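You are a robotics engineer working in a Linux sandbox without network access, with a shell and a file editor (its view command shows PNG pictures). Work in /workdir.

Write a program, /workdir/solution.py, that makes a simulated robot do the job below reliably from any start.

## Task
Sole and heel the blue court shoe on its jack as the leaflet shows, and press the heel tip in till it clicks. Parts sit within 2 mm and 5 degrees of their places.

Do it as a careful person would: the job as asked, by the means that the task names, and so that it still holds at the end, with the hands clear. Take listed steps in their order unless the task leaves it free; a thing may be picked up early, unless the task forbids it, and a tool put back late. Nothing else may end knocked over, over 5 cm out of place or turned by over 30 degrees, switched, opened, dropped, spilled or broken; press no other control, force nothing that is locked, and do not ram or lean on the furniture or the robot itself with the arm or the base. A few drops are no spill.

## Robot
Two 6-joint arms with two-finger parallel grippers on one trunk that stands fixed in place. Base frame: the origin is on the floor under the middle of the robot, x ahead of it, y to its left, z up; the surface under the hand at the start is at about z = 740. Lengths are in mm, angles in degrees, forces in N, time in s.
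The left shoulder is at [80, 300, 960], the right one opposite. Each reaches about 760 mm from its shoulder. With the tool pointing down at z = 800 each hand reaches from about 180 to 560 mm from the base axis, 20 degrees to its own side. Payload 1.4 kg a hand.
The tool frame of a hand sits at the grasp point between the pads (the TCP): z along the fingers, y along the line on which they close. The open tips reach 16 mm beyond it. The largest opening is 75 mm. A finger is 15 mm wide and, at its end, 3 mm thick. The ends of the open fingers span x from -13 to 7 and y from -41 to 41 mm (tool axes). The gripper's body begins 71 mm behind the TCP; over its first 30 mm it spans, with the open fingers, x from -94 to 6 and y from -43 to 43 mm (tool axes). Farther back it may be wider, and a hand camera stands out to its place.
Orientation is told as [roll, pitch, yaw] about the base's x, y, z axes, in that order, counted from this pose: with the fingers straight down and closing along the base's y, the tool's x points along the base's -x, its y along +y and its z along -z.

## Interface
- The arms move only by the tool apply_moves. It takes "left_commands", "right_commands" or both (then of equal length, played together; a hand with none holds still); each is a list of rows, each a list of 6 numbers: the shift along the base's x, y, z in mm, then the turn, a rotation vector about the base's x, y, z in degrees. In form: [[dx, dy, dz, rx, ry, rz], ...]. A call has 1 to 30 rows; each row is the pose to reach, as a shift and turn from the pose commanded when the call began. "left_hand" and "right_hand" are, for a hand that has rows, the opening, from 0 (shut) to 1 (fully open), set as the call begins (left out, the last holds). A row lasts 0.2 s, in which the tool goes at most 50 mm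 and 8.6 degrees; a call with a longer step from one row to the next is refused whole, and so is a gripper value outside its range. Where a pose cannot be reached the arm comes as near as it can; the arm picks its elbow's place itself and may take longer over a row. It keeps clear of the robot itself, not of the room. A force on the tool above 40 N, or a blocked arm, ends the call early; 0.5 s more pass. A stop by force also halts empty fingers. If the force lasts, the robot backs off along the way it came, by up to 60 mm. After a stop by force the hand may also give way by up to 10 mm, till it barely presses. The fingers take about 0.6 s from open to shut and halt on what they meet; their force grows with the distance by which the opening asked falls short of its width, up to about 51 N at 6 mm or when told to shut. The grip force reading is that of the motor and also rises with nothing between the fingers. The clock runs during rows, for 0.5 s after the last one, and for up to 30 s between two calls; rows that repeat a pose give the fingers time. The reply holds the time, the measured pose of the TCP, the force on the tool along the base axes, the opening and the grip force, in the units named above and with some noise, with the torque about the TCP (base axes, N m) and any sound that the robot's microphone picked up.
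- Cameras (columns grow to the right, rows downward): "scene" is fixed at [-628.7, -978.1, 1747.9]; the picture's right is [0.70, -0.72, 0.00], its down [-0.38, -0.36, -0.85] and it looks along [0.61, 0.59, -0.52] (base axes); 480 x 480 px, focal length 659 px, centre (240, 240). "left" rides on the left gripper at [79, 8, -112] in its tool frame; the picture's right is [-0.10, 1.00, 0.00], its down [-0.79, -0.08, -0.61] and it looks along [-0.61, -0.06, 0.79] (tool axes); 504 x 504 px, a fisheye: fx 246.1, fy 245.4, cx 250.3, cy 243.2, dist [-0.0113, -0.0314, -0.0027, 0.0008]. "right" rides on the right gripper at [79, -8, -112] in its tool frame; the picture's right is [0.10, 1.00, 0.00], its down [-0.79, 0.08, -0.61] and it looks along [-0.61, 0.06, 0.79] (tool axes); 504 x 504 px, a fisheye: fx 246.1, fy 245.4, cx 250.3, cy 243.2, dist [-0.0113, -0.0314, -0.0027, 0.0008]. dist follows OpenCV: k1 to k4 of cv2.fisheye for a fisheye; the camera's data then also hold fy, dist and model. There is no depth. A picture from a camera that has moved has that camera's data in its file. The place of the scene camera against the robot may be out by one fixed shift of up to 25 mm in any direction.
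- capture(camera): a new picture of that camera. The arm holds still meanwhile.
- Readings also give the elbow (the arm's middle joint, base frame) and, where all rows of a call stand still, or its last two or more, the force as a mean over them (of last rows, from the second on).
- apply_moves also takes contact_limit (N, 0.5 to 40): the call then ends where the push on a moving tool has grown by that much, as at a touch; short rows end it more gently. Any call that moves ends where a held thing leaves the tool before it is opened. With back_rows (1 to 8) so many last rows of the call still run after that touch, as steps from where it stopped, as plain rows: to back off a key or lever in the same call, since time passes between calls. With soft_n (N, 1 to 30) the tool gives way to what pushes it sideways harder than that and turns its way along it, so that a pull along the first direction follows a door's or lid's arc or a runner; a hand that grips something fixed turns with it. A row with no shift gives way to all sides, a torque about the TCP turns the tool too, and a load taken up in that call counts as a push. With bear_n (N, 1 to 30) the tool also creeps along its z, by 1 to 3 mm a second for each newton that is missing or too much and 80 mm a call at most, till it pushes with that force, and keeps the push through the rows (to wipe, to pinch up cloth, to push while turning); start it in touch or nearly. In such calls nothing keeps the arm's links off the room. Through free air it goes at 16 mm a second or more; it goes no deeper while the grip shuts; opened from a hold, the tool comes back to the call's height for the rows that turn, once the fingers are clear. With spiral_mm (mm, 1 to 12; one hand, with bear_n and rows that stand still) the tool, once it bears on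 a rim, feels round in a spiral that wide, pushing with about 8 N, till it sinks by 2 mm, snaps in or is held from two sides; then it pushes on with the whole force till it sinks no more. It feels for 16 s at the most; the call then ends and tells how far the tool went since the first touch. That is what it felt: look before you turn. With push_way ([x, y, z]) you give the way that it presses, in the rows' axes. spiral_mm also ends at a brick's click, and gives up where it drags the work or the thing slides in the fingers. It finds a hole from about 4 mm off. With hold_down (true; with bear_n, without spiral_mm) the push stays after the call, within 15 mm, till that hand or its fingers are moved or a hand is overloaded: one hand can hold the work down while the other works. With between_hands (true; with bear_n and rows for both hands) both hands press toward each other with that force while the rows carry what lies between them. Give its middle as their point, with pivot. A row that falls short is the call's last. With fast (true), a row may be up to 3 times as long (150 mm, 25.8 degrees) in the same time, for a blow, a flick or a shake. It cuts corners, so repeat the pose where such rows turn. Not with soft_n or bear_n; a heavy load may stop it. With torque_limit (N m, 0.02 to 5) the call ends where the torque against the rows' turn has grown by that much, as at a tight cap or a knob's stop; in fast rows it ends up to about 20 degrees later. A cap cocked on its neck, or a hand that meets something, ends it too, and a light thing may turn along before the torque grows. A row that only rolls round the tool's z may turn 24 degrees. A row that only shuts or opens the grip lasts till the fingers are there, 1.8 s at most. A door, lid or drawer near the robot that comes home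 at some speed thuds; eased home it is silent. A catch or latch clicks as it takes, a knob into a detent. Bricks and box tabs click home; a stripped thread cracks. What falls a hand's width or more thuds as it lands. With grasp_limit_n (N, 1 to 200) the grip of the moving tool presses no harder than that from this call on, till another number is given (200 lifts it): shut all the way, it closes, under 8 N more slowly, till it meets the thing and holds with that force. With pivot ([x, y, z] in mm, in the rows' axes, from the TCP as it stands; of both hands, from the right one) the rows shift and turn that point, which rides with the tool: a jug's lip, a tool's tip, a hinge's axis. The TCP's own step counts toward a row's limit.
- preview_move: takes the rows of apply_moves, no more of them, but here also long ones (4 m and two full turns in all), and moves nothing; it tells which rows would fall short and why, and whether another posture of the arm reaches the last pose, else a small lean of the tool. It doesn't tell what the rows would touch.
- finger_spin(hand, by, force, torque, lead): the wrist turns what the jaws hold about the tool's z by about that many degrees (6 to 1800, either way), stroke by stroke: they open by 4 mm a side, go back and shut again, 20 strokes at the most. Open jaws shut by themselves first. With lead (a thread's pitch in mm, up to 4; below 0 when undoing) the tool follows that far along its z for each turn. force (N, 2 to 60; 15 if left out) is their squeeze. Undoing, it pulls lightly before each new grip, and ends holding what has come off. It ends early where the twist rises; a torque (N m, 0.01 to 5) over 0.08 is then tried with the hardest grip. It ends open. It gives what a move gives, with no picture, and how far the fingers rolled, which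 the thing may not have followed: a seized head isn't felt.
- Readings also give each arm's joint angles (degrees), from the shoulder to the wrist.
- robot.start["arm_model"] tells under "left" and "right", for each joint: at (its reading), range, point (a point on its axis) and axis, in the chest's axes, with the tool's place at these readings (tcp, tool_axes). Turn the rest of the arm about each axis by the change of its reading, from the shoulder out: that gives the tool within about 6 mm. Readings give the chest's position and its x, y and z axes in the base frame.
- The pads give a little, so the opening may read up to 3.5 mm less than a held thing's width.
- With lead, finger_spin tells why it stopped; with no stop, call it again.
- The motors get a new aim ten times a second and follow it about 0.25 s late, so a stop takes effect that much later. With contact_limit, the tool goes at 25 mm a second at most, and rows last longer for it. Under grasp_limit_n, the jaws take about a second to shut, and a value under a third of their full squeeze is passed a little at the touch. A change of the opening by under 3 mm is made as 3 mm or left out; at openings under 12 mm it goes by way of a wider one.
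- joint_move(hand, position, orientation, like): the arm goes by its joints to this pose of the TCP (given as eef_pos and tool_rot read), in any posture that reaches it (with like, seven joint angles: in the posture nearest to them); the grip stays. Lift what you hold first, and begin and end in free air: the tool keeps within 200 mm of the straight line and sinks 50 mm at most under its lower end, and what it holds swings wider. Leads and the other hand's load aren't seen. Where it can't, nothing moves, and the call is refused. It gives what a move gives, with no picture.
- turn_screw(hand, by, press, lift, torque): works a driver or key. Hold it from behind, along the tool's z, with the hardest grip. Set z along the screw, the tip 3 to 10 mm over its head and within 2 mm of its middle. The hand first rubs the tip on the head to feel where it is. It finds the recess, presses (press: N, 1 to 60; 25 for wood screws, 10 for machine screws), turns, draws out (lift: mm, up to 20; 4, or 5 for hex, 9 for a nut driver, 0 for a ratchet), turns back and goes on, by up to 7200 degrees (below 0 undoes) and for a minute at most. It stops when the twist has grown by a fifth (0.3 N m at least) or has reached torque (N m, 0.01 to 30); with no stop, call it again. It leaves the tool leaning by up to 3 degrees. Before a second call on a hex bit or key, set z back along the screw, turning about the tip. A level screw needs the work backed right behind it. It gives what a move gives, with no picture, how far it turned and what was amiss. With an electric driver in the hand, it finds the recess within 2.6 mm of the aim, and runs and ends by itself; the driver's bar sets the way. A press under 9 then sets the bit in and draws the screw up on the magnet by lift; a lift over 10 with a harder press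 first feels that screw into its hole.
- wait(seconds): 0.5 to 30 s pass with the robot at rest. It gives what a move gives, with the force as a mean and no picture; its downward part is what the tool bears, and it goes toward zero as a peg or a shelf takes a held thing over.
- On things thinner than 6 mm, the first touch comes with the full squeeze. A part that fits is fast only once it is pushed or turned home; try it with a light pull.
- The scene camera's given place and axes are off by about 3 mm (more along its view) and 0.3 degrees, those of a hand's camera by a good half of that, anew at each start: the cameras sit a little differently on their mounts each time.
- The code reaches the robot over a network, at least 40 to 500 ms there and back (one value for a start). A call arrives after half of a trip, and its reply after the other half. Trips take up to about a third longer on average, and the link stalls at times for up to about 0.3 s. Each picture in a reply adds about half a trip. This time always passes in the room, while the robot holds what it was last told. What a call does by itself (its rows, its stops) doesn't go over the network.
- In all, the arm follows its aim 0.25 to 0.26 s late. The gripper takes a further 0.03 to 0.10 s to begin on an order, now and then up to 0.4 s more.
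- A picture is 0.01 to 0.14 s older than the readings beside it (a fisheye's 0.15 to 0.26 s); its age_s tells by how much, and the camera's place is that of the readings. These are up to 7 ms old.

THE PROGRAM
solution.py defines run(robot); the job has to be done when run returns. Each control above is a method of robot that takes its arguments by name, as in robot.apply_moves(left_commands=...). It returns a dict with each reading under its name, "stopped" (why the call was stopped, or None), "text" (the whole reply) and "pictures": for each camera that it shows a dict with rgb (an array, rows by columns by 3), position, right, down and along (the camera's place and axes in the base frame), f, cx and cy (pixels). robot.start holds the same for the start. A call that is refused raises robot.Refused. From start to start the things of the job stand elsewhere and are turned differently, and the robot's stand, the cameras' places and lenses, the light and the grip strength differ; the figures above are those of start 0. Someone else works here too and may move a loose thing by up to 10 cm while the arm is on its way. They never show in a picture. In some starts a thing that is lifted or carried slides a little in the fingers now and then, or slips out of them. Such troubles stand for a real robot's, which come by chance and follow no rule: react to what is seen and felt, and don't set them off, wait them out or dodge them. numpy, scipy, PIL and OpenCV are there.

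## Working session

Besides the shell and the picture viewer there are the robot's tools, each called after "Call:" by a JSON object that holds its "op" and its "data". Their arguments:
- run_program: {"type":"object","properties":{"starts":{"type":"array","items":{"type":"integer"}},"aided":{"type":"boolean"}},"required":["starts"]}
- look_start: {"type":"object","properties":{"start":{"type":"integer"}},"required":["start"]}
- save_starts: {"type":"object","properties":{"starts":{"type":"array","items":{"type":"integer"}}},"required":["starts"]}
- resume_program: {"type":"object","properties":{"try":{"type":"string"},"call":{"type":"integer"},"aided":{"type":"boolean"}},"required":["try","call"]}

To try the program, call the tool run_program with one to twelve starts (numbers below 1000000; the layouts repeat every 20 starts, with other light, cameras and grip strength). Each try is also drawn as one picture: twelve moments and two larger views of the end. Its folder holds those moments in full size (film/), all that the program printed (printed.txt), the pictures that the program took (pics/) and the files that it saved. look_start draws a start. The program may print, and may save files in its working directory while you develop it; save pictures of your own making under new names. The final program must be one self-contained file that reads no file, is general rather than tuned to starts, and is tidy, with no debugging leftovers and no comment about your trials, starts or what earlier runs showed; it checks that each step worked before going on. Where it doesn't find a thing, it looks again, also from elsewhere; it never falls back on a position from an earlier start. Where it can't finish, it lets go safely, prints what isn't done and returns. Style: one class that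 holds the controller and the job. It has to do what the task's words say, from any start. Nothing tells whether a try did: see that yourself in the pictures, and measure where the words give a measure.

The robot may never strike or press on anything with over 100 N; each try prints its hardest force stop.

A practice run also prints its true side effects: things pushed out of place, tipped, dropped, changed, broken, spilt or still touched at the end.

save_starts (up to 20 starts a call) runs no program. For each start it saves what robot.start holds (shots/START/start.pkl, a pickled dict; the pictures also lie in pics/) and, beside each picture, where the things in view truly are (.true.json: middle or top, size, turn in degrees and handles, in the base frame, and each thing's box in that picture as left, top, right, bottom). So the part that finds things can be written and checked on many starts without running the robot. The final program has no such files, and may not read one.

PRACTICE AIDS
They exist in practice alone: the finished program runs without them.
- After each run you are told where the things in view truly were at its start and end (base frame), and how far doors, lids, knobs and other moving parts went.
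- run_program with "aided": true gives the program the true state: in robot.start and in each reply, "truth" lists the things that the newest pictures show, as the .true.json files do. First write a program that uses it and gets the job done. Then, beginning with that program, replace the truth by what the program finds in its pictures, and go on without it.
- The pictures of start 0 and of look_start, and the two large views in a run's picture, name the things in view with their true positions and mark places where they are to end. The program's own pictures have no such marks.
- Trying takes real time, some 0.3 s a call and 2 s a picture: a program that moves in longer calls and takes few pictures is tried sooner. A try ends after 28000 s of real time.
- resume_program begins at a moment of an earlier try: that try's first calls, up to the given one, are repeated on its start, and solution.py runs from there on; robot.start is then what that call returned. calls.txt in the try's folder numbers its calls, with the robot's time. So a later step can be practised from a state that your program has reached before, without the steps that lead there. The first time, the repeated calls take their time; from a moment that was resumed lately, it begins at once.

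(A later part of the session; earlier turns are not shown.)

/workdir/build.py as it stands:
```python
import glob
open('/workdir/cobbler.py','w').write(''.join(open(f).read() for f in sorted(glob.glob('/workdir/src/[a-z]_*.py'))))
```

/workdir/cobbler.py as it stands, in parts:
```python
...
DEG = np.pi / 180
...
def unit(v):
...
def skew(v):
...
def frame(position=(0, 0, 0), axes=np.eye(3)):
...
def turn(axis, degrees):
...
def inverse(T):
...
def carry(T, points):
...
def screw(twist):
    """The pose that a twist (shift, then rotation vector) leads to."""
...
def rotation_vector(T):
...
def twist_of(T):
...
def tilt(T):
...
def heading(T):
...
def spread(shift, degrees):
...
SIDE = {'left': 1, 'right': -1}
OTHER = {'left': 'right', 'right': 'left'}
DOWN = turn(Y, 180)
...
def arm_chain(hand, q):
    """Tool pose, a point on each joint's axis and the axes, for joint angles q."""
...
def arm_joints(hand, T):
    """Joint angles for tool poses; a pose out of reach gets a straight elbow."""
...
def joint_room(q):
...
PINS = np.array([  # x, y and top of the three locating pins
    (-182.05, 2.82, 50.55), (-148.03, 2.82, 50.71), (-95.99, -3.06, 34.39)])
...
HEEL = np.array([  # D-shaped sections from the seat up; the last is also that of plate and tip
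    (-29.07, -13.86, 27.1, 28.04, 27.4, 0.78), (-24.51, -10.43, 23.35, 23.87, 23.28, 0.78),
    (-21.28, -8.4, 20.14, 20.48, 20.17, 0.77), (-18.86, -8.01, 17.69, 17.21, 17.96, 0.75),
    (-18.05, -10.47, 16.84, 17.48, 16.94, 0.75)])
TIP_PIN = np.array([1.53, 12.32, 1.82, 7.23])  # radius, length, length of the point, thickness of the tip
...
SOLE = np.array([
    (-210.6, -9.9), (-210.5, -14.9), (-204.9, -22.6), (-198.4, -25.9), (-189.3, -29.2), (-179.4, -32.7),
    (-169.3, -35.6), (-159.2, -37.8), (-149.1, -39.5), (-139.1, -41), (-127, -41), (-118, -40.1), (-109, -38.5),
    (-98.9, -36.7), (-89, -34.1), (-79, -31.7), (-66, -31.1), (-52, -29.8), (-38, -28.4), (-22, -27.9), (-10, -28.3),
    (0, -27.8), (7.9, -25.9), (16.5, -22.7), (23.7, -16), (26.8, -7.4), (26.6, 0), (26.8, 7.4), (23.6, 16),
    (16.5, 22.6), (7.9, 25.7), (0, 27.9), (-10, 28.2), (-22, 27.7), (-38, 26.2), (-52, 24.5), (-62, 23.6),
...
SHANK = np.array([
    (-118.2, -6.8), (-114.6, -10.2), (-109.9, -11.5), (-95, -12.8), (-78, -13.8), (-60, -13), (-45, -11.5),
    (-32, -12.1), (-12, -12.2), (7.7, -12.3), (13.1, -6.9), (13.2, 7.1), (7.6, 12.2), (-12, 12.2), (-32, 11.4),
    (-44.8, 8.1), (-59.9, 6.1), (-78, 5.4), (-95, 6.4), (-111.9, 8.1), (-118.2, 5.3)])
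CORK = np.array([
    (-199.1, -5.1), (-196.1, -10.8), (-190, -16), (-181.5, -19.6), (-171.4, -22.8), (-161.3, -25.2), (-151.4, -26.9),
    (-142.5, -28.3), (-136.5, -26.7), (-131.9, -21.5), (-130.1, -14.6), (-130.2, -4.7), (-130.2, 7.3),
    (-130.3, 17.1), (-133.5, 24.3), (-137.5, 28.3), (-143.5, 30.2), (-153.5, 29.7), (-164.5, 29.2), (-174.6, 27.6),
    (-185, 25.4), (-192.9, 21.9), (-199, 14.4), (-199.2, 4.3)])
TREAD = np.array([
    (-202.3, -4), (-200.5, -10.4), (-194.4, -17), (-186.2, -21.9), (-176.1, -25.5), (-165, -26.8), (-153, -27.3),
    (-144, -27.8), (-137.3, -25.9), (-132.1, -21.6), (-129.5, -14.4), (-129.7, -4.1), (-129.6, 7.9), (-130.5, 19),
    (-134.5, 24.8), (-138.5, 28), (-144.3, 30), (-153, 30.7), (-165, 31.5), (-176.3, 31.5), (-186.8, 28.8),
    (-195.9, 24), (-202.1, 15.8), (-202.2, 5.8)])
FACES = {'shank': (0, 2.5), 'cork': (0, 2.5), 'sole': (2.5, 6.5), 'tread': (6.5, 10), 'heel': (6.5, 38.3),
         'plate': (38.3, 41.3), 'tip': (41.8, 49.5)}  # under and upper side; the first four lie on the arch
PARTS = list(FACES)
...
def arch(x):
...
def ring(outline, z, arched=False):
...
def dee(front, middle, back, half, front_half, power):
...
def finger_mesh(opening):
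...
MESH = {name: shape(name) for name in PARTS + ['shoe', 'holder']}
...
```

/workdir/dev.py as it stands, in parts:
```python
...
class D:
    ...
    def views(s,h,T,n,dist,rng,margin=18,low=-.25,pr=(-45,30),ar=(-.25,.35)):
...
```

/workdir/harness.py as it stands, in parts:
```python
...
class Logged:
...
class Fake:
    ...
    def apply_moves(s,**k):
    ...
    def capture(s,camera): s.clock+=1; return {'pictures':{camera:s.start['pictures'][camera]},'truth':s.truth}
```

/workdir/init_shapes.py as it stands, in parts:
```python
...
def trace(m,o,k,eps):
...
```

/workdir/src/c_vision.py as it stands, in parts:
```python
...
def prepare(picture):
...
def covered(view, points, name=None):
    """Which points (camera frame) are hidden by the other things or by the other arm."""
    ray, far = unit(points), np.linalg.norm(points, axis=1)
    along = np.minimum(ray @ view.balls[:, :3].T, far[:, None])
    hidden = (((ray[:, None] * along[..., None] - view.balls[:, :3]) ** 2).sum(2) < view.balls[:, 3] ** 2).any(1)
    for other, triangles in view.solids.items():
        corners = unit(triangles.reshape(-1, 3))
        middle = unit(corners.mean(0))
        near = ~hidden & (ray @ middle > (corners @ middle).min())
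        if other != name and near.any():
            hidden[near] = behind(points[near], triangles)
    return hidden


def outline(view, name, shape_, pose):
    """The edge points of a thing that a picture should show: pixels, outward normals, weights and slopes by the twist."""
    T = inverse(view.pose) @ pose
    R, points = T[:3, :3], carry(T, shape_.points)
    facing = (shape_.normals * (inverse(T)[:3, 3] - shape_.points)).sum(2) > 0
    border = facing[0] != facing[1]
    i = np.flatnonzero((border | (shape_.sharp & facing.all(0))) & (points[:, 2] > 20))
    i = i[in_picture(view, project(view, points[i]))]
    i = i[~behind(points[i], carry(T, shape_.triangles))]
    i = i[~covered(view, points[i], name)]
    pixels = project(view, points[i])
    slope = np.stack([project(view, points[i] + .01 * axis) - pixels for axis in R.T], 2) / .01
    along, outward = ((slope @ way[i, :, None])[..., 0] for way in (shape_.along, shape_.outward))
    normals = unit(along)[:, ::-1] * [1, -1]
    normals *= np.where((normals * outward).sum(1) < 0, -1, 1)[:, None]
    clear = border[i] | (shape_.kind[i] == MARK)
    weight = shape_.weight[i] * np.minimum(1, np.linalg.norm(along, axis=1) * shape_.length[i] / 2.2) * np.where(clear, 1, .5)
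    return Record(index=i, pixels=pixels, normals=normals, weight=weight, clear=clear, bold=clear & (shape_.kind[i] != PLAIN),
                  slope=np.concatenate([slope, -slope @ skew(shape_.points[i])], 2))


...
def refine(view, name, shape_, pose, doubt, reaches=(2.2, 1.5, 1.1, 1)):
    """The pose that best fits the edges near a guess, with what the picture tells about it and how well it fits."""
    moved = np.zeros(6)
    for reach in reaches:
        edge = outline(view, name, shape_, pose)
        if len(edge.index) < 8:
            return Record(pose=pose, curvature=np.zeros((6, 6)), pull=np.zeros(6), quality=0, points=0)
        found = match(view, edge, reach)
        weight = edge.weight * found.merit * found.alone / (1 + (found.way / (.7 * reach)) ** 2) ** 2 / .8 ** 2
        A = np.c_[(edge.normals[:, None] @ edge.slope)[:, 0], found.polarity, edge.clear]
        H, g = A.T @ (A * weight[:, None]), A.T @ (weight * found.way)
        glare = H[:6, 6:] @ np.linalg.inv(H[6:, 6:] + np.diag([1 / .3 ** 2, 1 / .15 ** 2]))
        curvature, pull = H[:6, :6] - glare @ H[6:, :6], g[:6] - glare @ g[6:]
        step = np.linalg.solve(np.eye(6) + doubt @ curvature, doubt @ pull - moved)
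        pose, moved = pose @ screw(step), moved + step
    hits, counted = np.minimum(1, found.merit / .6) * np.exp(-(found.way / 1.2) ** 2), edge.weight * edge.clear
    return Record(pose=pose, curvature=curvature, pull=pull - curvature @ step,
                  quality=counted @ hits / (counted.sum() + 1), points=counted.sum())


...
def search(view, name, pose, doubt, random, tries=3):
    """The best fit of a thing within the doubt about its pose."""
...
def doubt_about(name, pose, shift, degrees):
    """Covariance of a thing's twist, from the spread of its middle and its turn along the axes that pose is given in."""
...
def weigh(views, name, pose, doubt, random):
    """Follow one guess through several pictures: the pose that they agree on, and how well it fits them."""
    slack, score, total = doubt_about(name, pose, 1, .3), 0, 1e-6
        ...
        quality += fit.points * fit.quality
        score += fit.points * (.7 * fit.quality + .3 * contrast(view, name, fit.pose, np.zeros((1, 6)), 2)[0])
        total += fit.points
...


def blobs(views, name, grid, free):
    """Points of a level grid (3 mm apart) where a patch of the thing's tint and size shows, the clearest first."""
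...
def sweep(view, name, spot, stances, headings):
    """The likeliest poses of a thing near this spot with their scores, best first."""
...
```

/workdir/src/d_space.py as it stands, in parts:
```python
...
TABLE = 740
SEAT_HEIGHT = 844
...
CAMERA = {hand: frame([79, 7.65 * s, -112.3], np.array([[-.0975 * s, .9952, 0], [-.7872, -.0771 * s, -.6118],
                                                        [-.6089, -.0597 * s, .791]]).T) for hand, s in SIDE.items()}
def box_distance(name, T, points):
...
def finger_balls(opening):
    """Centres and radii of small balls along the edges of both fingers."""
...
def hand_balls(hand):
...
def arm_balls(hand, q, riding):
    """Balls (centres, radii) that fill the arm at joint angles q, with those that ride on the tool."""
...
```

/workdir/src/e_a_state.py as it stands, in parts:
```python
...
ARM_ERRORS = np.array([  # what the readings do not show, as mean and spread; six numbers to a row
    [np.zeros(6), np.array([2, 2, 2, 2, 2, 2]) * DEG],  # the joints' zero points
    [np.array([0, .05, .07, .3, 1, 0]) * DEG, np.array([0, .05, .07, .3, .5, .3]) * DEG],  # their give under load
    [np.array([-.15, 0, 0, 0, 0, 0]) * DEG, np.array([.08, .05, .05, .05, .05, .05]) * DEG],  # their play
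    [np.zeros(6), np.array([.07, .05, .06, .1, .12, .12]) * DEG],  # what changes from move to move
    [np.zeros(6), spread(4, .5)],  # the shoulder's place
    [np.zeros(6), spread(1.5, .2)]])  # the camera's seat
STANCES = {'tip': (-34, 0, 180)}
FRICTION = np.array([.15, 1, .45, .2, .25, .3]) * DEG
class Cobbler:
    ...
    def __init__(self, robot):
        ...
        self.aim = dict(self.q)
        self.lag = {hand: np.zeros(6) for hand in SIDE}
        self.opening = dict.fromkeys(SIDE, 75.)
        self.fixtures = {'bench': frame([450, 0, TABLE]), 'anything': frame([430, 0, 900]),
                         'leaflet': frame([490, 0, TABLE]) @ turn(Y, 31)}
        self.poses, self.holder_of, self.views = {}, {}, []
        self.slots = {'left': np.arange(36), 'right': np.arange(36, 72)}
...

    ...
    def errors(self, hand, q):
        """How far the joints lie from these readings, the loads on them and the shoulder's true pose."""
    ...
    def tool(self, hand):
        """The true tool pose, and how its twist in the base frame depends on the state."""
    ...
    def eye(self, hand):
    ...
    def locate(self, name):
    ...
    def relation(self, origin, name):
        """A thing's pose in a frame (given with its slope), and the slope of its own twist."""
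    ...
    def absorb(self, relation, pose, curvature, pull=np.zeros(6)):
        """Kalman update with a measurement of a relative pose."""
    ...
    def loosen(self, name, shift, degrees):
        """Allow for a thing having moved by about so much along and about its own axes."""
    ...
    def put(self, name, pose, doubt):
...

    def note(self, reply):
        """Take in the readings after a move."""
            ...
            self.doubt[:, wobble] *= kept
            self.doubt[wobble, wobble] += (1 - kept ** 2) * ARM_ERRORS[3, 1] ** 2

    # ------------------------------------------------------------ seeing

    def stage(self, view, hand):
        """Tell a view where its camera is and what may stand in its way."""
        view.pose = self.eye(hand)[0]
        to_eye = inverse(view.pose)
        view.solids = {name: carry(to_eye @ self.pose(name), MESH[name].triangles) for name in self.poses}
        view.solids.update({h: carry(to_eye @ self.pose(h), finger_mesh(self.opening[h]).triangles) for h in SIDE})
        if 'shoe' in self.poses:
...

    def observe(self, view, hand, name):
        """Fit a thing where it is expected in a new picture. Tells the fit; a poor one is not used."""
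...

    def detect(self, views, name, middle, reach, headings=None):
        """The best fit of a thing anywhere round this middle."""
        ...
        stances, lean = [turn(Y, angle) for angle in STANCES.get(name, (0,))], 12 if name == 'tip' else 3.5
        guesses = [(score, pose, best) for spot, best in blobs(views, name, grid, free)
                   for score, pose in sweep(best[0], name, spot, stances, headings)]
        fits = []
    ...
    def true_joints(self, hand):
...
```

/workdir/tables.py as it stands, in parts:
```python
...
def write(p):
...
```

View /workdir/v/a.png

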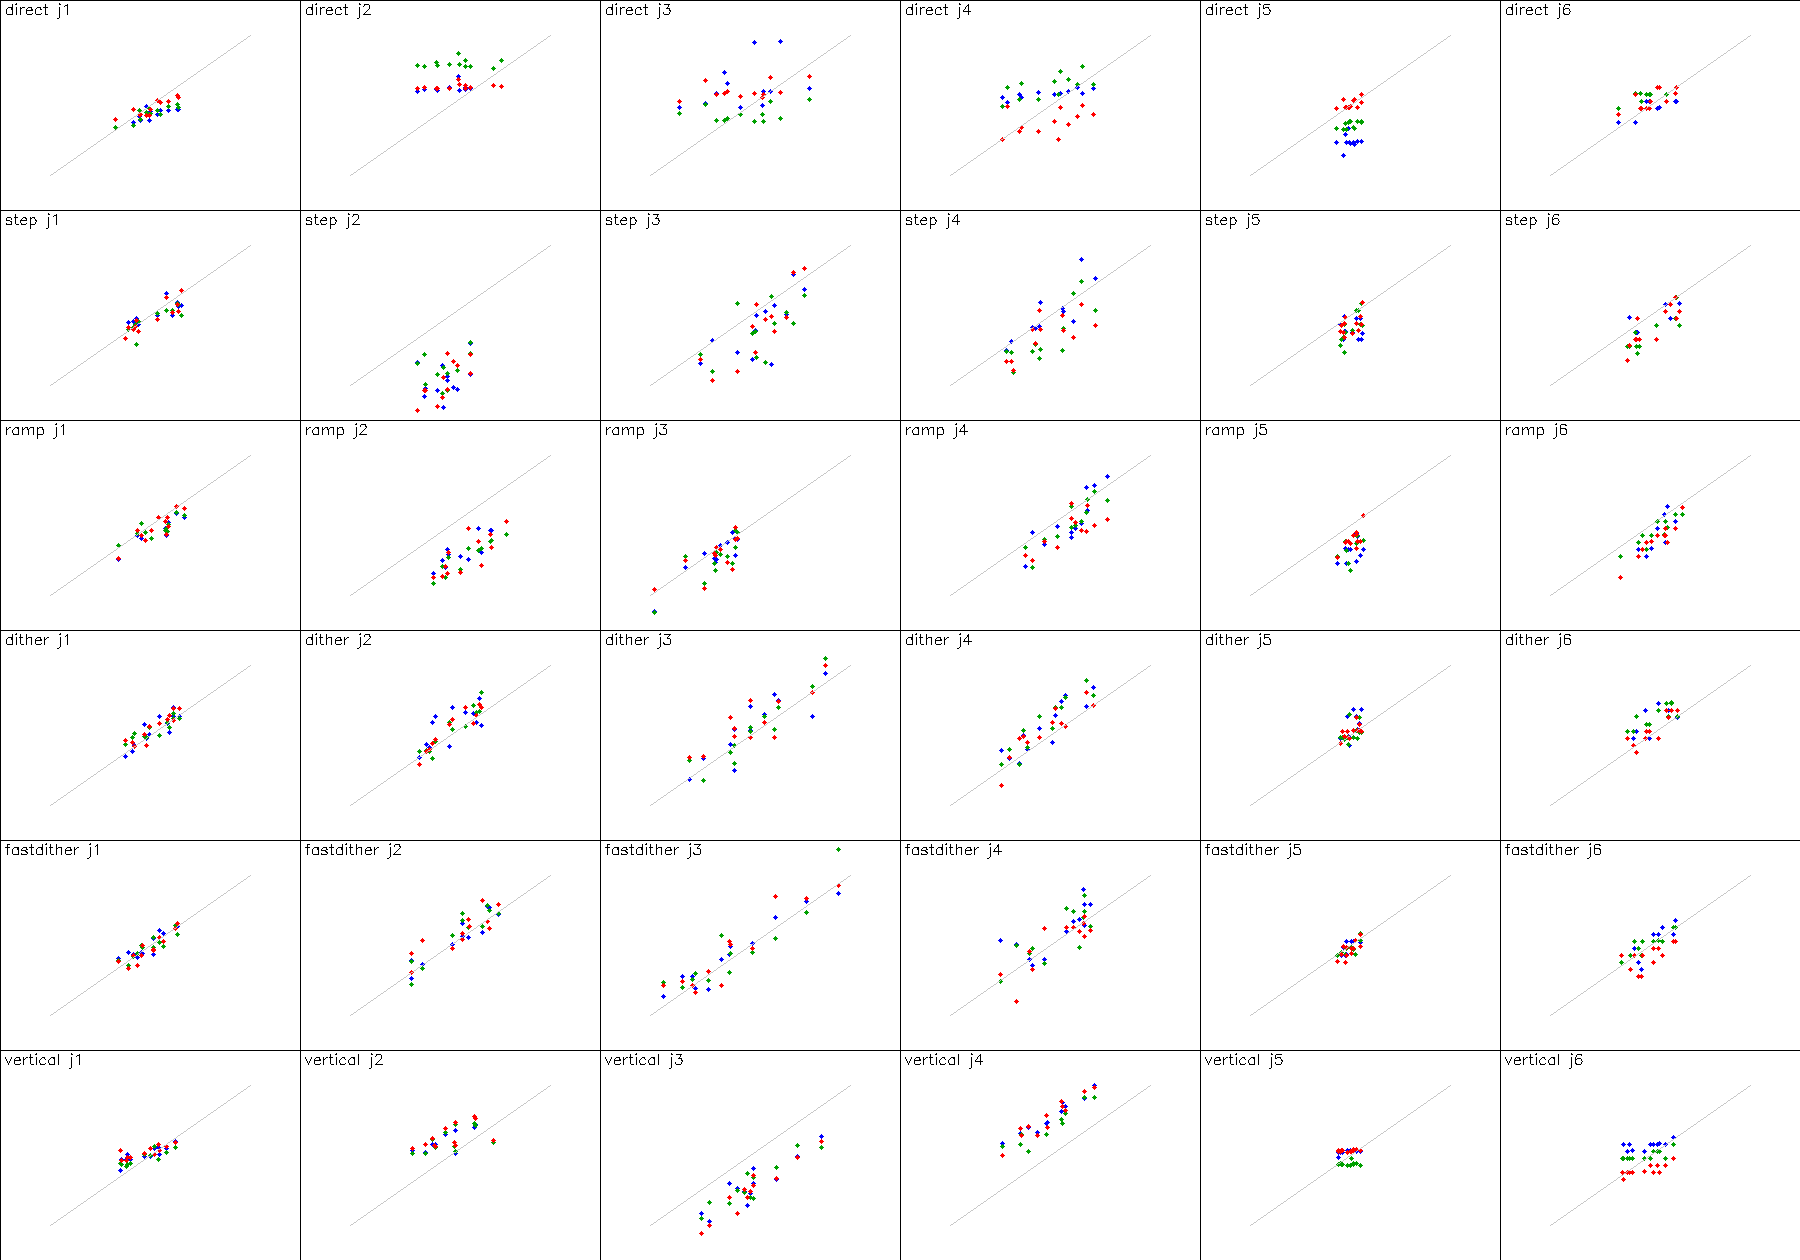

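```bash
cd /workdir && cat > src/d_b_grips.py <<'E'


# ---------------------------------------------------------------- ways to hold the parts

GRIPS = {  # x of the grip, how far the fingertips reach under the upper side, leeway in that, heading of the gripped edges
    'shank': (-27, 3.5, .9, 0), 'cork': (-149, 4.5, 1.2, -3), 'sole': (-55, 10, 2, 5.5), 'tread': (-156, 3.8, .7, -3),
    'heel': (-6, 8, 1.3, 0), 'plate': (-6, 2.7, .6, 0), 'tip': (-5, 5.5, 1, 0)}
OUTLINES = {'shank': SHANK, 'cork': CORK, 'sole': SOLE, 'tread': TREAD, **dict.fromkeys(PARTS[4:], dee(*HEEL[-1]))}
GUIDES = {  # for each part the points that must meet the post or the pins, and the lifts at which they do
    'shank': ([(0, 0), PINS[2, :2]], (41.8, 8.7)), 'cork': (PINS[:2, :2], (11.3,)), 'sole': ([(0, 0), PINS[0, :2]], (39.3, 8.8)),
    'tread': (PINS[:2, :2], (4.8,)), 'heel': ([(-12, 0), (12, 0)], (35.3,)), 'plate': ([(-12, 0), (12, 0)], (3.5,)),
    'tip': ([(-8, 0), (8, 0)], (12.3,))}


def grips_of(name):
    """Tool poses in a part's frame that pinch it by its edges, with the width between the fingers and a cost."""
    x, depth, _, edges = GRIPS[name]
    top = FACES[name][1] + arch(x)
    border = np.linspace(OUTLINES[name], np.roll(OUTLINES[name], 1, 0), 12).reshape(-1, 2)
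    face = np.linspace(*(np.roll([(6, 0, -11.4), (6.2, 0, 15.3), (-5.4, 0, 15.3), (-29.6, 0, -11.4)], k, 0) for k in (0, 1)), 60).reshape(-1, 3)
    poses, widths, costs = [], [], []
    for angle in np.arange(0, 360, 15 if name in PARTS[4:] else 180):
        along = frame([x * (np.cos(angle * DEG) ** 2 if name in PARTS[4:] else 1), 0, top]) @ turn(Z, angle + edges)
        points = carry(inverse(along), ring(border, top))
        across = points[np.abs(points[:, 0]) < 5, 1]
        for lean in np.arange(-45, 61, 5):
            T = turn(Y, -lean) @ DOWN
            finger = carry(T, face)
            touching = finger[finger[:, 2] < finger[:, 2].min() + max(2, depth - 2), 0]
            shift = -(touching.min() + touching.max()) / 2, (across.min() + across.max()) / 2, -depth - finger[:, 2].min()
            poses.append(along @ frame(shift) @ T)
            widths.append(np.ptp(across))
            costs.append(((lean - 5) / 25) ** 2 + 1.5 * np.sin(angle * DEG) ** 2 + 4 * np.sin(2 * angle * DEG) ** 2)
    return Record(poses=np.array(poses), widths=np.array(widths), costs=np.array(costs))
E
mv src/d_space.py src/d_a_space.py
cat > src/e_b_motion.py <<'E'

    # ------------------------------------------------------------ keeping clear

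    def obstacles(self):
        return {**self.fixtures, **{name: T for name, T in self.poses.items() if name not in self.holder_of}}

    def riding(self, hand):
        """Balls that ride on the tool: fingers, gripper, camera and what is held."""
        held = [carry(self.poses[name], MESH[name].points[::12]) for name, holder in self.holder_of.items() if holder == hand]
        return np.vstack([finger_balls(self.opening[hand]), hand_balls(hand)] + [np.c_[p, np.zeros(len(p))] for p in held])

    def clearance(self, hand, q, riding=None, skip=()):
        """The least distance between the arm and anything else, for each row of true joint angles."""
        centres, radii = arm_balls(hand, q, self.riding(hand) if riding is None else riding)
        d = centres[..., 0] - 130
        for name, T in self.obstacles().items():
            if name not in skip:
                d = np.minimum(d, box_distance(name, T, centres))
        if OTHER[hand] not in skip:
            d = np.minimum(d, self.distance_to_arm(OTHER[hand], centres) - 8)
        return (d - radii).min(-1)

    def distance_to_arm(self, hand, points):
        centres, radii = arm_balls(hand, self.true_joints(hand), self.riding(hand))
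        squares = (points ** 2).sum(-1)[..., None] - 2 * points @ centres.T + (centres ** 2).sum(-1)
        return (np.sqrt(np.maximum(squares, 0)) - radii).min(-1)

    def room(self, hand, q):
        """Degrees left to the nearest joint limit, for true joint angles."""
        return np.minimum(joint_room(q) + 1, joint_room(q + self.q[hand] - self.true_joints(hand)))

    def route(self, hand, goal):
        """Corners of a path in true joint angles that keeps clear of everything, or None."""
        ends = np.array([self.true_joints(hand), goal])
        tight = self.clearance(hand, ends) - 3

        def free(a, b):
            path = np.linspace(a, b, 22)
            need = (tight + 35 * np.linalg.norm(path[..., None, :] - ends, axis=-1)).min(-1)
            return (self.clearance(hand, path) > np.minimum(need, 22)).all(0)

        def length(*corners):
            return sum(np.linalg.norm(b - a, axis=-1) for a, b in zip(corners, corners[1:]))

        if free(*ends):
            return [goal]
        lifted = arm_joints(hand, frame(np.outer([40, 80, 130], Z))[:, None] @ arm_chain(hand, ends)[0]).reshape(-1, 6)
        for scatter in (.15, .3, .45):
            via = ends[0] + (goal - ends[0]) * self.random.uniform(0, 1, (300, 1))
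            via = np.r_[lifted, via + scatter * (self.random.normal(size=(300, 6)) * [.6, 1, 1, 1, 1, 1] - [0, 1, 0, 0, 0, 0])]
            via = via[(self.room(hand, via) > 2) & (self.clearance(hand, via) > 25)]
            via = via[np.argsort(length(ends[0], via, goal))[:45]]
            if len(via):
                first, last = (free(end + 0 * via, via) for end in ends)
                if (first & last).any():
                    return [via[first & last][0], goal]
                for a, b in sorted(((a, b) for a in via[first] for b in via[last]), key=lambda ab: length(ends[0], *ab, goal))[:40]:
                    if free(a, b):
                        return [a, b, goal]
        return None

    # ------------------------------------------------------------ moving

    def readings_for(self, hand, T):
        """The joint readings at which the tool truly has this pose."""
        error, _, base = self.errors(hand, arm_joints(hand, T))
        return arm_joints(hand, inverse(base) @ T) - error

    def send(self, hand, aims, opening=None, **options):
        """Command the arm through these joint angles, with more rows where a step is too long for one."""
        corners, aims = [self.aim[hand]] + list(aims), []
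        for a, b in zip(corners, corners[1:]):
            T = arm_chain(hand, np.linspace(a, b, 9))[0]
            steps = max(np.linalg.norm(np.diff(T[:, :3, 3], axis=0), axis=1).max() / 40,
                        np.linalg.norm(rotation_vector(T[1:] @ inverse(T[:-1])), axis=1).max() / 7.5)
            aims += list(np.linspace(a, b, int(8 * steps) + 2)[1:])
        if opening is not None:
            options[hand + '_hand'] = float(np.clip(opening / 75, 0, 1))
        for i in range(0, len(aims), 30):
            before, T = arm_chain(hand, self.aim[hand])[0], arm_chain(hand, np.array(aims[i:i + 30]))[0]
            options[hand + '_commands'] = np.c_[T[:, :3, 3] - before[:3, 3], rotation_vector(T @ inverse(before))].tolist()
            self.aim[hand] = aims[i:i + 30][-1]
            self.note(self.robot.apply_moves(**options))
            if self.reply['stopped']:
                self.aim[hand], self.trust[hand] = self.q[hand], 0
                return False
        return True

    def set_fingers(self, hand, opening):
        self.send(hand, [self.aim[hand]] * 2, opening)

    def travel(self, hand, goal, opening=None):
        """Go to a tool pose by a free way. Tells whether the hand got there."""
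        corners = self.route(hand, arm_joints(hand, goal))
        if corners is None:
            return False
        self.bias[hand], self.trust[hand] = np.zeros(6), 0
        return self.send(hand, np.repeat([self.readings_for(hand, arm_chain(hand, q)[0]) for q in corners], 2, 0), opening)

    def park(self, hand):
        return self.travel(hand, frame([340, 300 * SIDE[hand], 970]) @ turn(Y, -20) @ DOWN, 75)

    def slide(self, hand, goal, step=6):
        """Go straight to a nearby pose, with each joint's aim ahead of it by what its friction takes."""
        start = self.pose(hand)
        twist = twist_of(inverse(start) @ goal)
        shares = np.linspace(0, 1, int(np.linalg.norm(twist[:3]) / step) + 2)[1:-1]
        path = [self.readings_for(hand, T) for T in [start @ screw(twist * share) for share in shares] + [goal]]
        way = path[-1] - self.q[hand]
        lead = FRICTION * np.clip(way / (.15 * DEG), -1, 1) + self.bias[hand]
        return self.send(hand, [q + lead for q in path + path[-1:]])

    def glide(self, hand, goal, hop=8):
        """Hop up and come down on a pose so that every joint arrives moving, and learn by how much it misses."""
        q, top = (self.readings_for(hand, frame(Z * lift) @ goal) for lift in (0, hop))
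        side = np.where(np.abs(top - q) > .25 * DEG, np.sign(top - q), -1)
        top = q + side * np.maximum(np.abs(top - q), .25 * DEG)
        aims = [top + side * FRICTION * 1.2] * 2 + [q + (top - q) * share - side * FRICTION for share in (.7, .35, .1, 0, 0)]
        if self.send(hand, np.array(aims) + self.bias[hand]):
            self.trust[hand] += 1
            self.bias[hand] = self.bias[hand] + (q - self.q[hand]) / min(self.trust[hand], 3)

    def settle(self, hand, goal, miss, hop=8, tries=10):
        """Glide to the pose that goal() gives till miss() is under 1, asking a little less each time."""
        for k in range(tries):
            self.glide(hand, goal(), hop)
            if miss() < 1 + .06 * k:
                break

    # ------------------------------------------------------------ looking

    def look(self, hand, loose=None):
        """Take a picture and update all that is near; the loose thing may have moved since it was last seen."""
        view = prepare(self.robot.capture(camera=hand)['pictures'][hand])
        self.stage(view, hand)
        fits = {}
        for name in sorted(self.poses, key=lambda name: (name == loose, name != 'shoe', -len(MESH[name].points))):
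            if name == loose or np.linalg.norm(carry(self.pose(name), MESH[name].middle) - view.pose[:3, 3]) < 320:
                self.loosen(name, .03, .02)
                fits[name] = self.observe(view, hand, name, name == loose)
        self.views = self.views[-5:] + [view]
        return fits

    def viewpoints(self, hand, target, way, distance, count=1):
        """Tool poses from which the hand's camera sees the target along about this way, the best first."""
        n, draw = 10000, self.random.uniform
        T = turn(Z, draw(-120, 120, n)) @ turn(Y, draw(-70, 35, n)) @ turn(X, draw(-35, 35, n)) @ DOWN
        up, aside, far = draw(-.05, .6, n), draw(-.4, .4, n), distance * draw(.8, 1.9, n)
        ray = (T[:, :3, :3] @ unit(np.c_[-np.tan(up), aside, np.ones(n)])[..., None])[..., 0]
        T[:, :3, 3] = target - ray * far[:, None] - carry(T, CAMERA[hand][:3, 3])
        q = arm_joints(hand, T)
        cost = ((np.arccos(np.clip(ray @ unit(np.asarray(way, float)), -1, 1)) / (14 * DEG)) ** 2 + (5 * np.log(far / distance)) ** 2
                + ((up - .22) / .3) ** 2 + (aside / .3) ** 2 + np.abs(q - self.q[hand]).sum(1) * .5)
        order, good = np.argsort(cost), []
        order = order[self.room(hand, q[order]) > 3]
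        for batch in np.array_split(order, len(order) // 150 + 1):
            sight = target - ray[batch, None] * np.linspace(40, far[batch] - 20, 8).T[..., None]
            free = self.distance_to_arm(OTHER[hand], sight) > 5
            for name in ('shoe', 'leaflet'):
                if name in self.obstacles():
                    free &= box_distance(name, self.obstacles()[name], sight) > 2
            good += list(T[batch[free.all(1) & (self.clearance(hand, q[batch]) > 24)]])
            if len(good) >= count:
                break
        return good[:count]

    def view(self, hand, target, way, distance, loose=None):
        """Look at a point from about this way. Gives the fits, or None where the hand cannot get there."""
        for T in self.viewpoints(hand, np.asarray(target, float), way, distance, 3):
            if self.travel(hand, T, 75):
                return self.look(hand, loose)
        return None

    def information(self, hand, T, name):
        """What a picture from this tool pose would tell about a thing's twist."""
        view = Record(**vars(self.views[-1]))
        self.stage(view, hand, T)
        edge = outline(view, name, MESH[name], self.pose(name))
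        A = (edge.normals[:, None] @ edge.slope)[:, 0]
        return A.T @ (A * edge.weight[:, None])

    def watch(self, name):
        """Bring the free hand to where its camera adds most to what the holding hand sees of a part."""
        holder = self.holder_of[name]
        hand, middle = OTHER[holder], carry(self.pose(name), MESH[name].middle)
        known = self.information(holder, self.pose(holder), name) + np.linalg.inv(doubt_about(name, np.eye(4), 1, 1))
        poses = [T for ahead, down in ((0, .4), (.5, .5), (0, 1), (.7, 1.2), (-.4, .7))
                 for T in self.viewpoints(hand, middle, [ahead, -SIDE[hand], -down], 130 + np.ptp(MESH[name].points[:, 0]) / 4, 2)]
        slopes = np.vstack([np.c_[np.eye(3), -skew(p)] for p in ring(np.array(GUIDES[name][0]), FACES[name][0])])
        poses.sort(key=lambda T: np.trace(slopes @ np.linalg.solve(known + self.information(hand, T, name), slopes.T)))
        return any(self.travel(hand, T, 75) for T in poses[:4])
E
python3 - <<'E'
s=open('/workdir/src/e_a_state.py').read()
s=s.replace("""        self.lag = {hand: np.zeros(6) for hand in SIDE}
""","""        self.lag, self.bias = ({hand: np.zeros(6) for hand in SIDE} for _ in range(2))
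        self.trust = dict.fromkeys(SIDE, 0)
""")
s=s.replace("self.poses, self.holder_of, self.views = {}, {}, []","self.poses, self.holder_of, self.views, self.done = {}, {}, [], []")
s=s.replace('''    def stage(self, view, hand):
        """Tell a view where its camera is and what may stand in its way."""
        view.pose = self.eye(hand)[0]
''','''    def stage(self, view, hand, tool=None):
        """Tell a view where its camera is (or would be, at that tool pose) and what may stand in its way."""
        tools = {h: tool if h == hand and tool is not None else self.pose(h) for h in SIDE}
        view.pose = tools[hand] @ CAMERA[hand] @ screw(self.state[self.slots[hand][30:]])
''').replace("carry(to_eye @ self.pose(h), finger_mesh(self.opening[h]).triangles)","carry(to_eye @ tools[h], finger_mesh(self.opening[h]).triangles)")
i=s.index("    def observe("); j=s.index("    def detect(")
s=s[:i]+'''    def observe(self, view, hand, name, loose=False):
        """Fit a thing where it is expected in a new picture, or near there if it is loose. A poor fit is not used."""
        T, slope = self.relation(self.eye(hand), name)
        pose, doubt = view.pose @ T, slope @ self.doubt @ slope.T
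        fit = search(view, name, pose, doubt, self.random, 2)
        if loose and fit.points > 12:
            for shift, degrees in ((1, 2), (3, 7)):
                if fit.quality < .88:
                    again = search(view, name, pose, doubt + doubt_about(name, np.eye(4), shift, degrees), self.random, 2)
                    if again.quality > max(.55, fit.quality + .09) and again.points > .7 * fit.points:
                        fit = again
                        self.loosen(name, shift, degrees)
        fit.good = fit.points > 12 and fit.quality > .5
        if fit.good:
            self.trust_fit(view, hand, name, fit, doubt_about(name, np.eye(4), .12, 25 / np.ptp(MESH[name].points[:, 0])))
        return fit

    def trust_fit(self, view, hand, name, fit, floor):
        soften = np.linalg.inv(np.eye(6) + fit.curvature @ floor)
        self.absorb(lambda: self.relation(self.eye(hand), name), inverse(view.pose) @ fit.pose, soften @ fit.curvature, soften @ fit.pull)
        self.stage(view, hand)

    def observe_fingers(self, view, hand):
        """Learn how the camera sits from where it shows its own fingers."""
        self.stage(view, hand)
        T, slope = self.relation(self.eye(hand), hand)
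        fit = refine(view, hand, finger_mesh(self.opening[hand]), view.pose @ T, slope @ self.doubt @ slope.T, (4, 3, 2, 1.5, 1))
        if fit.quality > .5:
            self.trust_fit(view, hand, hand, fit, np.diag(spread(.25, .2) ** 2))

'''+s[j:]
s=s.replace("""            self.doubt[wobble, wobble] += (1 - kept ** 2) * ARM_ERRORS[3, 1] ** 2
""","""            self.doubt[wobble, wobble] += (1 - kept ** 2) * ARM_ERRORS[3, 1] ** 2
        for name in self.holder_of:
            self.loosen(name, .08, .15)
""")
s=s.replace('''    def note(self, reply):''','''    def hand_over(self, name, hand):
        """From now on the thing rides with this hand, or (None) with the bench."""
        origin = self.tool(hand) if hand else (np.eye(4), 0)
        self.poses[name], slope = self.relation(origin, name)
        self.holder_of.pop(name, None)
        if hand:
            self.holder_of[name] = hand
        change = np.eye(len(self.state))
        change[self.slots[name]] = slope
        self.doubt = change @ self.doubt @ change.T

    def expect(self, name, pose, shift, degrees, origin=None):
        """Take in that a thing lies about so, in the base frame or in that of another thing."""
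        self.absorb(lambda: self.relation(self.locate(origin) if origin else (np.eye(4), 0), name), pose,
                    np.linalg.inv(doubt_about(name, pose, shift, degrees)))

    def note(self, reply):''')
open('/workdir/src/e_a_state.py','w').write(s)
E
cat > src/e_c_job.py <<'E'

    # ------------------------------------------------------------ finding things

    def find_shoe(self):
        target = np.array([440, 20, 865.])
        for hand, way in [('left', (.25, -.15, -1)), ('right', (.25, .15, -1)), ('left', (.5, -.5, -1)), ('right', (.5, .5, -1))] * 2:
            if self.view(hand, target, way, 290) is None:
                continue
            view = self.views[-1]
            fit = self.detect([view], 'shoe', np.array([450, 20, 865.]), (190, 230), np.arange(-24, 25, 6))
            if fit and fit.quality > .5:
                target = carry(fit.pose, MESH['shoe'].middle)
                fit = search(view, 'shoe', fit.pose, doubt_about('shoe', fit.pose, 2, 2), self.random)
                if fit.quality > .7 and fit.points > 190:
                    break
            self.park(hand)
        else:
            raise RuntimeError('the shoe is not to be seen')
        level = frame([*fit.pose[:2, 3], SEAT_HEIGHT]) @ turn(Z, heading(fit.pose))
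        self.put('shoe', level, doubt_about('shoe', level, [30, 30, .01], [.01, .01, 5]))
        self.trust_fit(view, hand, 'shoe', fit, doubt_about('shoe', np.eye(4), .5, .3))
        del self.fixtures['anything']
        for name, T in (('bench', frame([-90, 0, TABLE - SEAT_HEIGHT])), ('leaflet', frame([31, 0, TABLE - SEAT_HEIGHT]) @ turn(Y, 31)),
                        ('rest', frame([-90, 190, -35])), ('board', frame([-90, -170, -60]))):
            self.fixtures[name] = self.pose('shoe') @ T
        return hand

    def recent_views(self, name):
        """The last pictures, with the things that now stand in their way."""
        for view in self.views:
            view.solids.pop(name, None)
            view.solids.update({other: carry(inverse(view.pose) @ T, MESH[other].triangles)
                                for other, T in self.poses.items() if other != name and other not in self.holder_of})
        return self.views

    def spot(self, name, middle, reach, headings=None):
        """Search the last pictures for a thing. Tells whether it was found."""
        fit = self.detect(self.recent_views(name), name, middle, reach, headings)
        if fit is None or fit.score < .56:
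            return False
        self.put(name, fit.pose, fit.doubt + doubt_about(name, fit.pose, 1, .7))
        return True

    def rest_level(self, name):
        """Where a thing is seen to lie level at the height of a known support, take that as exact."""
        T, middle = self.pose(name), MESH[name].middle
        for height in SUPPORTS[name]:
            if tilt(T) < 4 and abs(carry(T, middle)[2] - middle[2] - height) < 3:
                level = turn(Z, heading(T))
                level[:3, 3] = [*(carry(T, middle) - carry(level, middle))[:2], height]
                self.expect(name, level, [99, 99, .4], [.2, .2, 99])

    def survey(self):
        """Find the shoe and the parts; seeing them from several sides also calibrates both arms."""
        for hand in SIDE:
            self.observe_fingers(prepare(self.robot.start['pictures'][hand]), hand)
        first = self.find_shoe()
        for hand in (first, OTHER[first]):
            s, homes = SIDE[hand], {name: home for name, home in HOMES.items() if home[0][1] * SIDE[hand] > 0}
            for way, distance in (((.2, -.3 * s, -1), 250), ((.3, -s, -1), 200), ((1, -.2 * s, -1), 210)):
                self.view(hand, carry(self.pose('shoe'), MESH['shoe'].middle * [1, 0, 0] + 20 * Z), way, distance)
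            self.views = []
            middle = np.mean([home[0] for home in homes.values()], 0)
            for shift, way in (((0, 0, 0), (.2, 0, -1)), ((-40, 0, 0), (.5, .4 * s, -1)), ((30, 0, 0), (.4, -.5 * s, -1)), ((-30, 30 * s, 0), (0, -.2 * s, -1))):
                self.view(hand, carry(self.pose('shoe'), middle + shift), way, 210)
                for name, (place, reach, headings) in homes.items():
                    if name not in self.poses and len(self.views) > (2 if name == 'tip' else 0):
                        self.spot(name, carry(self.pose('shoe'), place), reach, headings)
            for name in homes:
                if name in self.poses:
                    self.rest_level(name)
            self.park(hand)
        for fixture, name, T in (('board', 'cork', frame([-96, -41, 29.4])), ('rest', 'sole', frame([-92, 25, -9]))):
            if name in self.poses:
                self.fixtures[fixture] = self.pose(name) @ T

    # ------------------------------------------------------------ picking up

    def grip_costs(self, hand, name, pose, lift, skip):
        """For each way to hold a part, what it costs to do so at this pose and above it; infinite where it cannot."""
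        grips = HOLDS[name]
        q = arm_joints(hand, frame(np.outer([0, lift], Z))[:, None] @ pose @ grips.poses)
        room, costs = self.room(hand, q).min(0), np.full(len(grips.widths), np.inf)
        for width in np.unique(grips.widths.round()):
            i = np.flatnonzero((room > 2) & (grips.widths.round() == width))
            if len(i):
                body = self.clearance(hand, q[0, i], hand_balls(hand), (OTHER[hand],))
                fingers = self.clearance(hand, q[0, i], finger_balls(width + 10), (OTHER[hand], name, *skip))
                cost = np.maximum(0, 2 - room[i] / 6) ** 2 + np.maximum(0, 2 - body / 9) ** 2 + np.maximum(0, 2 - fingers / 2) ** 2
                costs[i] = np.where((body > 5) & (fingers > .5), cost + np.maximum(0, 3 - q[0, i, 2] / .35), np.inf)
        return costs

    def choose_grip(self, name):
        options = []
        for hand in SIDE:
            costs = (self.grip_costs(hand, name, self.pose(name), 45, ()) + HOLDS[name].costs
                     + self.grip_costs(hand, name, self.pose('shoe'), GUIDES[name][1][0] + 25, ('shoe', *self.done)))
            options.append((costs.min(), hand, costs.argmin()))
        cost, hand, k = min(options)
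        if np.isinf(cost):
            raise RuntimeError('no hand can take the %s to the shoe' % name)
        return hand, HOLDS[name].poses[k], HOLDS[name].widths[k]

    def pick(self, name, hand, grip, width):
        """Take a part with this grip and lift it. Tells whether the hand holds it."""
        def goal(lift=0):
            return frame(Z * lift) @ self.pose(name) @ grip

        def miss():
            off = carry(inverse(self.pose(name)) @ self.pose(hand), 13 * Z) - carry(grip, 13 * Z)
            return np.abs(off / [2, 2, GRIPS[name][2]]).max()

        if not self.travel(hand, goal(45), 75) or not self.look(hand, name)[name].good:
            return False
        for lift in (25, 10):
            self.glide(hand, goal(lift))
            if not self.look(hand, name)[name].good:
                return False
        self.set_fingers(hand, width + 11)
        for _ in range(3):
            self.settle(hand, goal, miss)
            if not self.look(hand, name)[name].good:
                self.slide(hand, goal(45), 12)
                return False
            if miss() < 1.4:
                break
        self.set_fingers(hand, 0)
        self.hand_over(name, hand)
        self.expect_gripped(name, grip)
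        self.slide(hand, frame(Z * 35) @ self.pose(hand), 8)
        self.look(hand, name)
        return self.holds(name, width)

    def expect_gripped(self, name, grip):
        self.loosen(name, [.7, 2, .4], [1.5, 1.5, 3])
        self.expect(name, inverse(grip), [99, .7, 99], [99, 99, 3], self.holder_of[name])

    def holds(self, name, width):
        return abs(self.opening[self.holder_of[name]] - width) < 7

    # ------------------------------------------------------------ fitting

    def offsets(self, name):
        """Where the part's guide points lie against their places, in the shoe's frame."""
        points = ring(np.array(GUIDES[name][0]), 0)
        points[:, 2] = FACES[name][0] + arch(points[:, 0]) - TIP_PIN[1] * (name == 'tip')
        return carry(inverse(self.pose('shoe')) @ self.pose(name), points) - points

    def inspect(self, name):
        """Look at a part with both cameras; tells whether one of them saw it."""
        return any([self.look(hand, name)[name].good for hand in SIDE])

    def fit(self, name):
        """Thread the held part on the post and the pins, and let go of it on its seat."""
        hand, lifts = self.holder_of[name], GUIDES[name][1]

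        def goal(lift):
            return self.pose('shoe') @ frame(Z * lift) @ inverse(self.poses[name])

        def miss(lift):
            off = self.offsets(name)
            return max(np.linalg.norm(off[:, :2], axis=1).max() / .6, abs(off[:, 2].mean() - lift) / 1.6)

        if not self.travel(hand, goal(lifts[0] + 25)):
            raise RuntimeError('no free way to the shoe')
        self.look(hand, name)
        self.glide(hand, goal(lifts[0] + 12))
        self.watch(name)
        self.inspect(name)
        for lift in lifts:
            self.slide(hand, goal(lift + 7))
            self.inspect(name)
            for _ in range(6):
                for _ in range(3):
                    self.settle(hand, lambda: goal(lift + 2.5), lambda: miss(lift + 2.5))
                    self.inspect(name)
                    if miss(lift + 2.5) < 1.4:
                        break
                self.slide(hand, goal(lift - 5), 2.5)
                self.loosen(name, .3, 1)
                self.inspect(name)
                if self.offsets(name)[:, 2].max() < lift - 2:
                    break
                self.slide(hand, frame(Z * 8) @ self.pose(hand))
                self.inspect(name)
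        self.slide(hand, goal(-2), 4)
        self.inspect(name)
        self.set_fingers(hand, self.opening[hand] + 10)
        self.hand_over(name, None)
        self.loosen(name, 1, 1.5)
        self.slide(hand, frame(Z * 40) @ self.pose(hand), 8)
        self.inspect(name)
        self.expect(name, np.eye(4), .4, .4, 'shoe')
        self.done.append(name)
        self.slide(hand, frame(Z * 25) @ self.pose(hand), 15)

    def mount(self, name):
        hand, grip, width = self.choose_grip(name)
        self.park(OTHER[hand])
        if not self.pick(name, hand, grip, width):
            raise RuntimeError('the %s was not picked up' % name)
        self.fit(name)
E
python3 - <<'E'
s=open('/workdir/src/e_a_state.py').read()
s=s.replace("STANCES =","""SQUARE = np.arange(-16, 17, 4)
HOMES = {  # where to look first, against the shoe: middle, reach and headings
    'sole': ((-95, 140, -62), (80, 70), SQUARE), 'shank': ((-65, 210, -64), (80, 70), SQUARE),
    'cork': ((-160, -105, -85), (60, 60), SQUARE), 'tread': ((-30, -105, -85), (60, 60), SQUARE),
    'plate': ((-95, -195, -85), (60, 60), SQUARE), 'holder': ((-170, -195, -88), (60, 60), SQUARE),
    'heel': ((-80, -200, -84), (170, 130), None), 'tip': ((-80, -200, -92), (170, 130), None)}
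SUPPORTS = {  # heights of a part's origin when it lies level on its stand, the board or the bench
    'shank': (760,), 'sole': (757.5,), 'cork': (718.3, 708.6, 700.6), 'tread': (712.1, 702.1, 694.1), 'heel': (741.5, 733.5),
    'plate': (719.7, 709.7, 701.7), 'tip': (722.2,), 'holder': (722.2,)}
STANCES =""")
s=s.replace("""        guesses = [(score, pose, best) for spot, best in blobs(views, name, grid, free)
                   for score, pose in sweep(best[0], name, spot, stances, headings)]""","""        guesses = [(score - .02 * k, pose, best) for spot, best in blobs(views, name, grid, free)
                   for k, (score, pose) in enumerate(sweep(best[0], name, spot, stances, headings))]""")
open('/workdir/src/e_a_state.py','w').write(s)
s=open('/workdir/src/d_b_grips.py').read()+"\n\nHOLDS = {name: grips_of(name) for name in PARTS}\n"
open('/workdir/src/d_b_grips.py','w').write(s)
s=open('/workdir/src/c_vision.py').read()
s=s.replace("""    i = i[~covered(view, points[i], name)]
""","""    exposed = ~covered(view, points[i], name)
    i, share = i[exposed], exposed.sum() / max(1, len(i))
""").replace("return Record(index=i, pixels","return Record(index=i, share=share, pixels").replace("quality=0, points=0)","quality=0, points=0, share=0)").replace("points=counted.sum())","points=counted.sum(), share=edge.share)")
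s=s.replace("score += fit.points * (.7","score += fit.points * min(1, fit.share + .2) * (.7")
s=s.replace("""    along = np.minimum(ray @""","""    if not len(points):
        return far > 0
    along = np.minimum(ray @""")
open('/workdir/src/c_vision.py','w').write(s)
E
cat > trace.py <<'E'
"""dev only: a Cobbler that logs what it does to trace.txt and pickles estimates"""
from replay import *
import traceback
def f(a,d=1): return '['+' '.join(('%.'+str(d)+'f')%x for x in np.ravel(a))+']'
class Traced(Cobbler):
    def __init__(s,r):
        super().__init__(r); s.out=open('trace.txt','w'); s.est=open('est.pk','wb'); s.cur=None; s.t0=time.time(); s.tr={}
    def say(s,*a): print(s.robot.n,*a,file=s.out,flush=True)
    def __getstate__(s): return {k:v for k,v in vars(s).items() if k not in('robot','out','est')}
    def checkpoint(s): pickle.dump(s.__getstate__(),open(f'state{s.robot.n}.pk','wb')); s.say('checkpoint')
    def status(s):
        k=s.cur
        if k not in s.poses: return ''
        if k in s.holder_of:
            h=s.holder_of[k]; T=inverse(s.grip)@inverse(s.poses[k]) if hasattr(s,'grip') else np.eye(4); o='inhand %s %s'%(f(carry(T,13*Z)-13*Z),f(rotation_vector(T)))
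        else: o='at %s t%.1f h%.1f'%(f(carry(s.pose(k),MESH[k].middle)),tilt(s.pose(k)),heading(s.pose(k)))
        if k in GUIDES and np.abs(s.offsets(k)[:,:2]).max()<25: o+=' off %s r%s'%(f(s.offsets(k)),f(rotation_vector(inverse(s.pose('shoe'))@s.pose(k))))
        return o
    def look(s,hand,loose=None):
        t=time.process_time(); F=super().look(hand,loose)
        s.say(' look',hand[0],' '.join('%s%s %.2f/%d'%(k[:3],'' if v.good else '!',v.quality,v.points) for k,v in F.items() if v.points>12 or k==loose),'|',s.status(),'%.1fs'%(time.process_time()-t))
        v=s.views[-1]; pickle.dump((s.robot.n,hand,v.pose,{k:s.pose(k) for k in [*s.poses,*SIDE]},v.balls,dict(s.opening),dict(s.q),dict(s.lag),s.state.copy(),s.cur),s.est); s.est.flush()
        return F
    def note(s,o):
        super().note(o); x=[l for l in o['text'].split('\n') if not l.startswith(('clock','left','right','chest'))]
        if o['stopped'] or x: s.say('  REPLY',o['stopped'],x)
    def glide(s,hand,goal,hop=8):
        super().glide(hand,goal,hop); s.say('  glide',hand[0],f(s.pose(hand)[:3,3]-goal[:3,3]),'b',f(s.bias[hand]/DEG,2))
    def slide(s,hand,goal,step=6):
        a=s.pose(hand); r=super().slide(hand,goal,step); s.say('  slide',hand[0],f(goal[:3,3]-a[:3,3]),'miss',f(s.pose(hand)[:3,3]-goal[:3,3]),'F',f(s.reply[hand+'_wrist_force'])); return r
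    def travel(s,hand,goal,opening=None):
        t=time.process_time(); r=super().travel(hand,goal,opening); s.say(' travel',hand[0],f(goal[:3,3],0),r,'%.1fs'%(time.process_time()-t)); return r
    def set_fingers(s,hand,o):
        super().set_fingers(hand,o); s.say(' fingers',hand[0],'%.1f ->'%o,s.opening[hand],s.reply[hand+'_finger_force'])
    def detect(s,views,name,*a):
        t=time.process_time(); r=super().detect(views,name,*a); s.say(' detect',name,r and 'score %.2f q %.2f at %s t%.0f h%.0f'%(r.score,r.quality,f(carry(r.pose,MESH[name].middle),0),tilt(r.pose),heading(r.pose)),'%.1fs'%(time.process_time()-t)); return r
    def pick(s,name,hand,grip,width):
        s.grip=grip; s.say('PICK',name,hand,'way',f(grip[:3,2],2),'close',f(grip[:3,1],2),'width %.1f'%width); return super().pick(name,hand,grip,width)
    def fit(s,name): s.say('FIT',name); return super().fit(name)
    def mount(s,name): s.cur=name; s.checkpoint(); s.say('MOUNT',name,'clock',s.reply['clock'],'real %.0f'%(time.time()-s.t0)); return super().mount(name)
def guarded(c,job):
    try: job()
    except Exception: t=traceback.format_exc(); c.say(t); print(t[-300:])
    c.say('END clock',c.reply['clock'],'real %.0f'%(time.time()-c.t0))
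E
mv trace.py tracing.py
cat > solution.py <<'E'
import sys; sys.path.insert(0,'/workdir')
from tracing import *
def run(robot):
    c=Traced(Logged(robot))
    def job():
        c.survey()
        for k in PARTS[:4]: c.mount(k)
    guarded(c,job)
E
python3 build.py && python3 -c "
import time;t=time.time()
from tracing import *; print(time.time()-t,{k:np.unique(h.widths.round()) for k,h in HOLDS.items()})"
```

```text
0.46097874641418457 {'shank': array([24.]), 'cork': array([58.]), 'sole': array([54.]), 'tread': array([58.]), 'heel': array([35., 37., 40., 41., 42.]), 'plate': array([35., 37., 40., 41., 42.]), 'tip': array([35., 37., 40., 41., 42.])}
```

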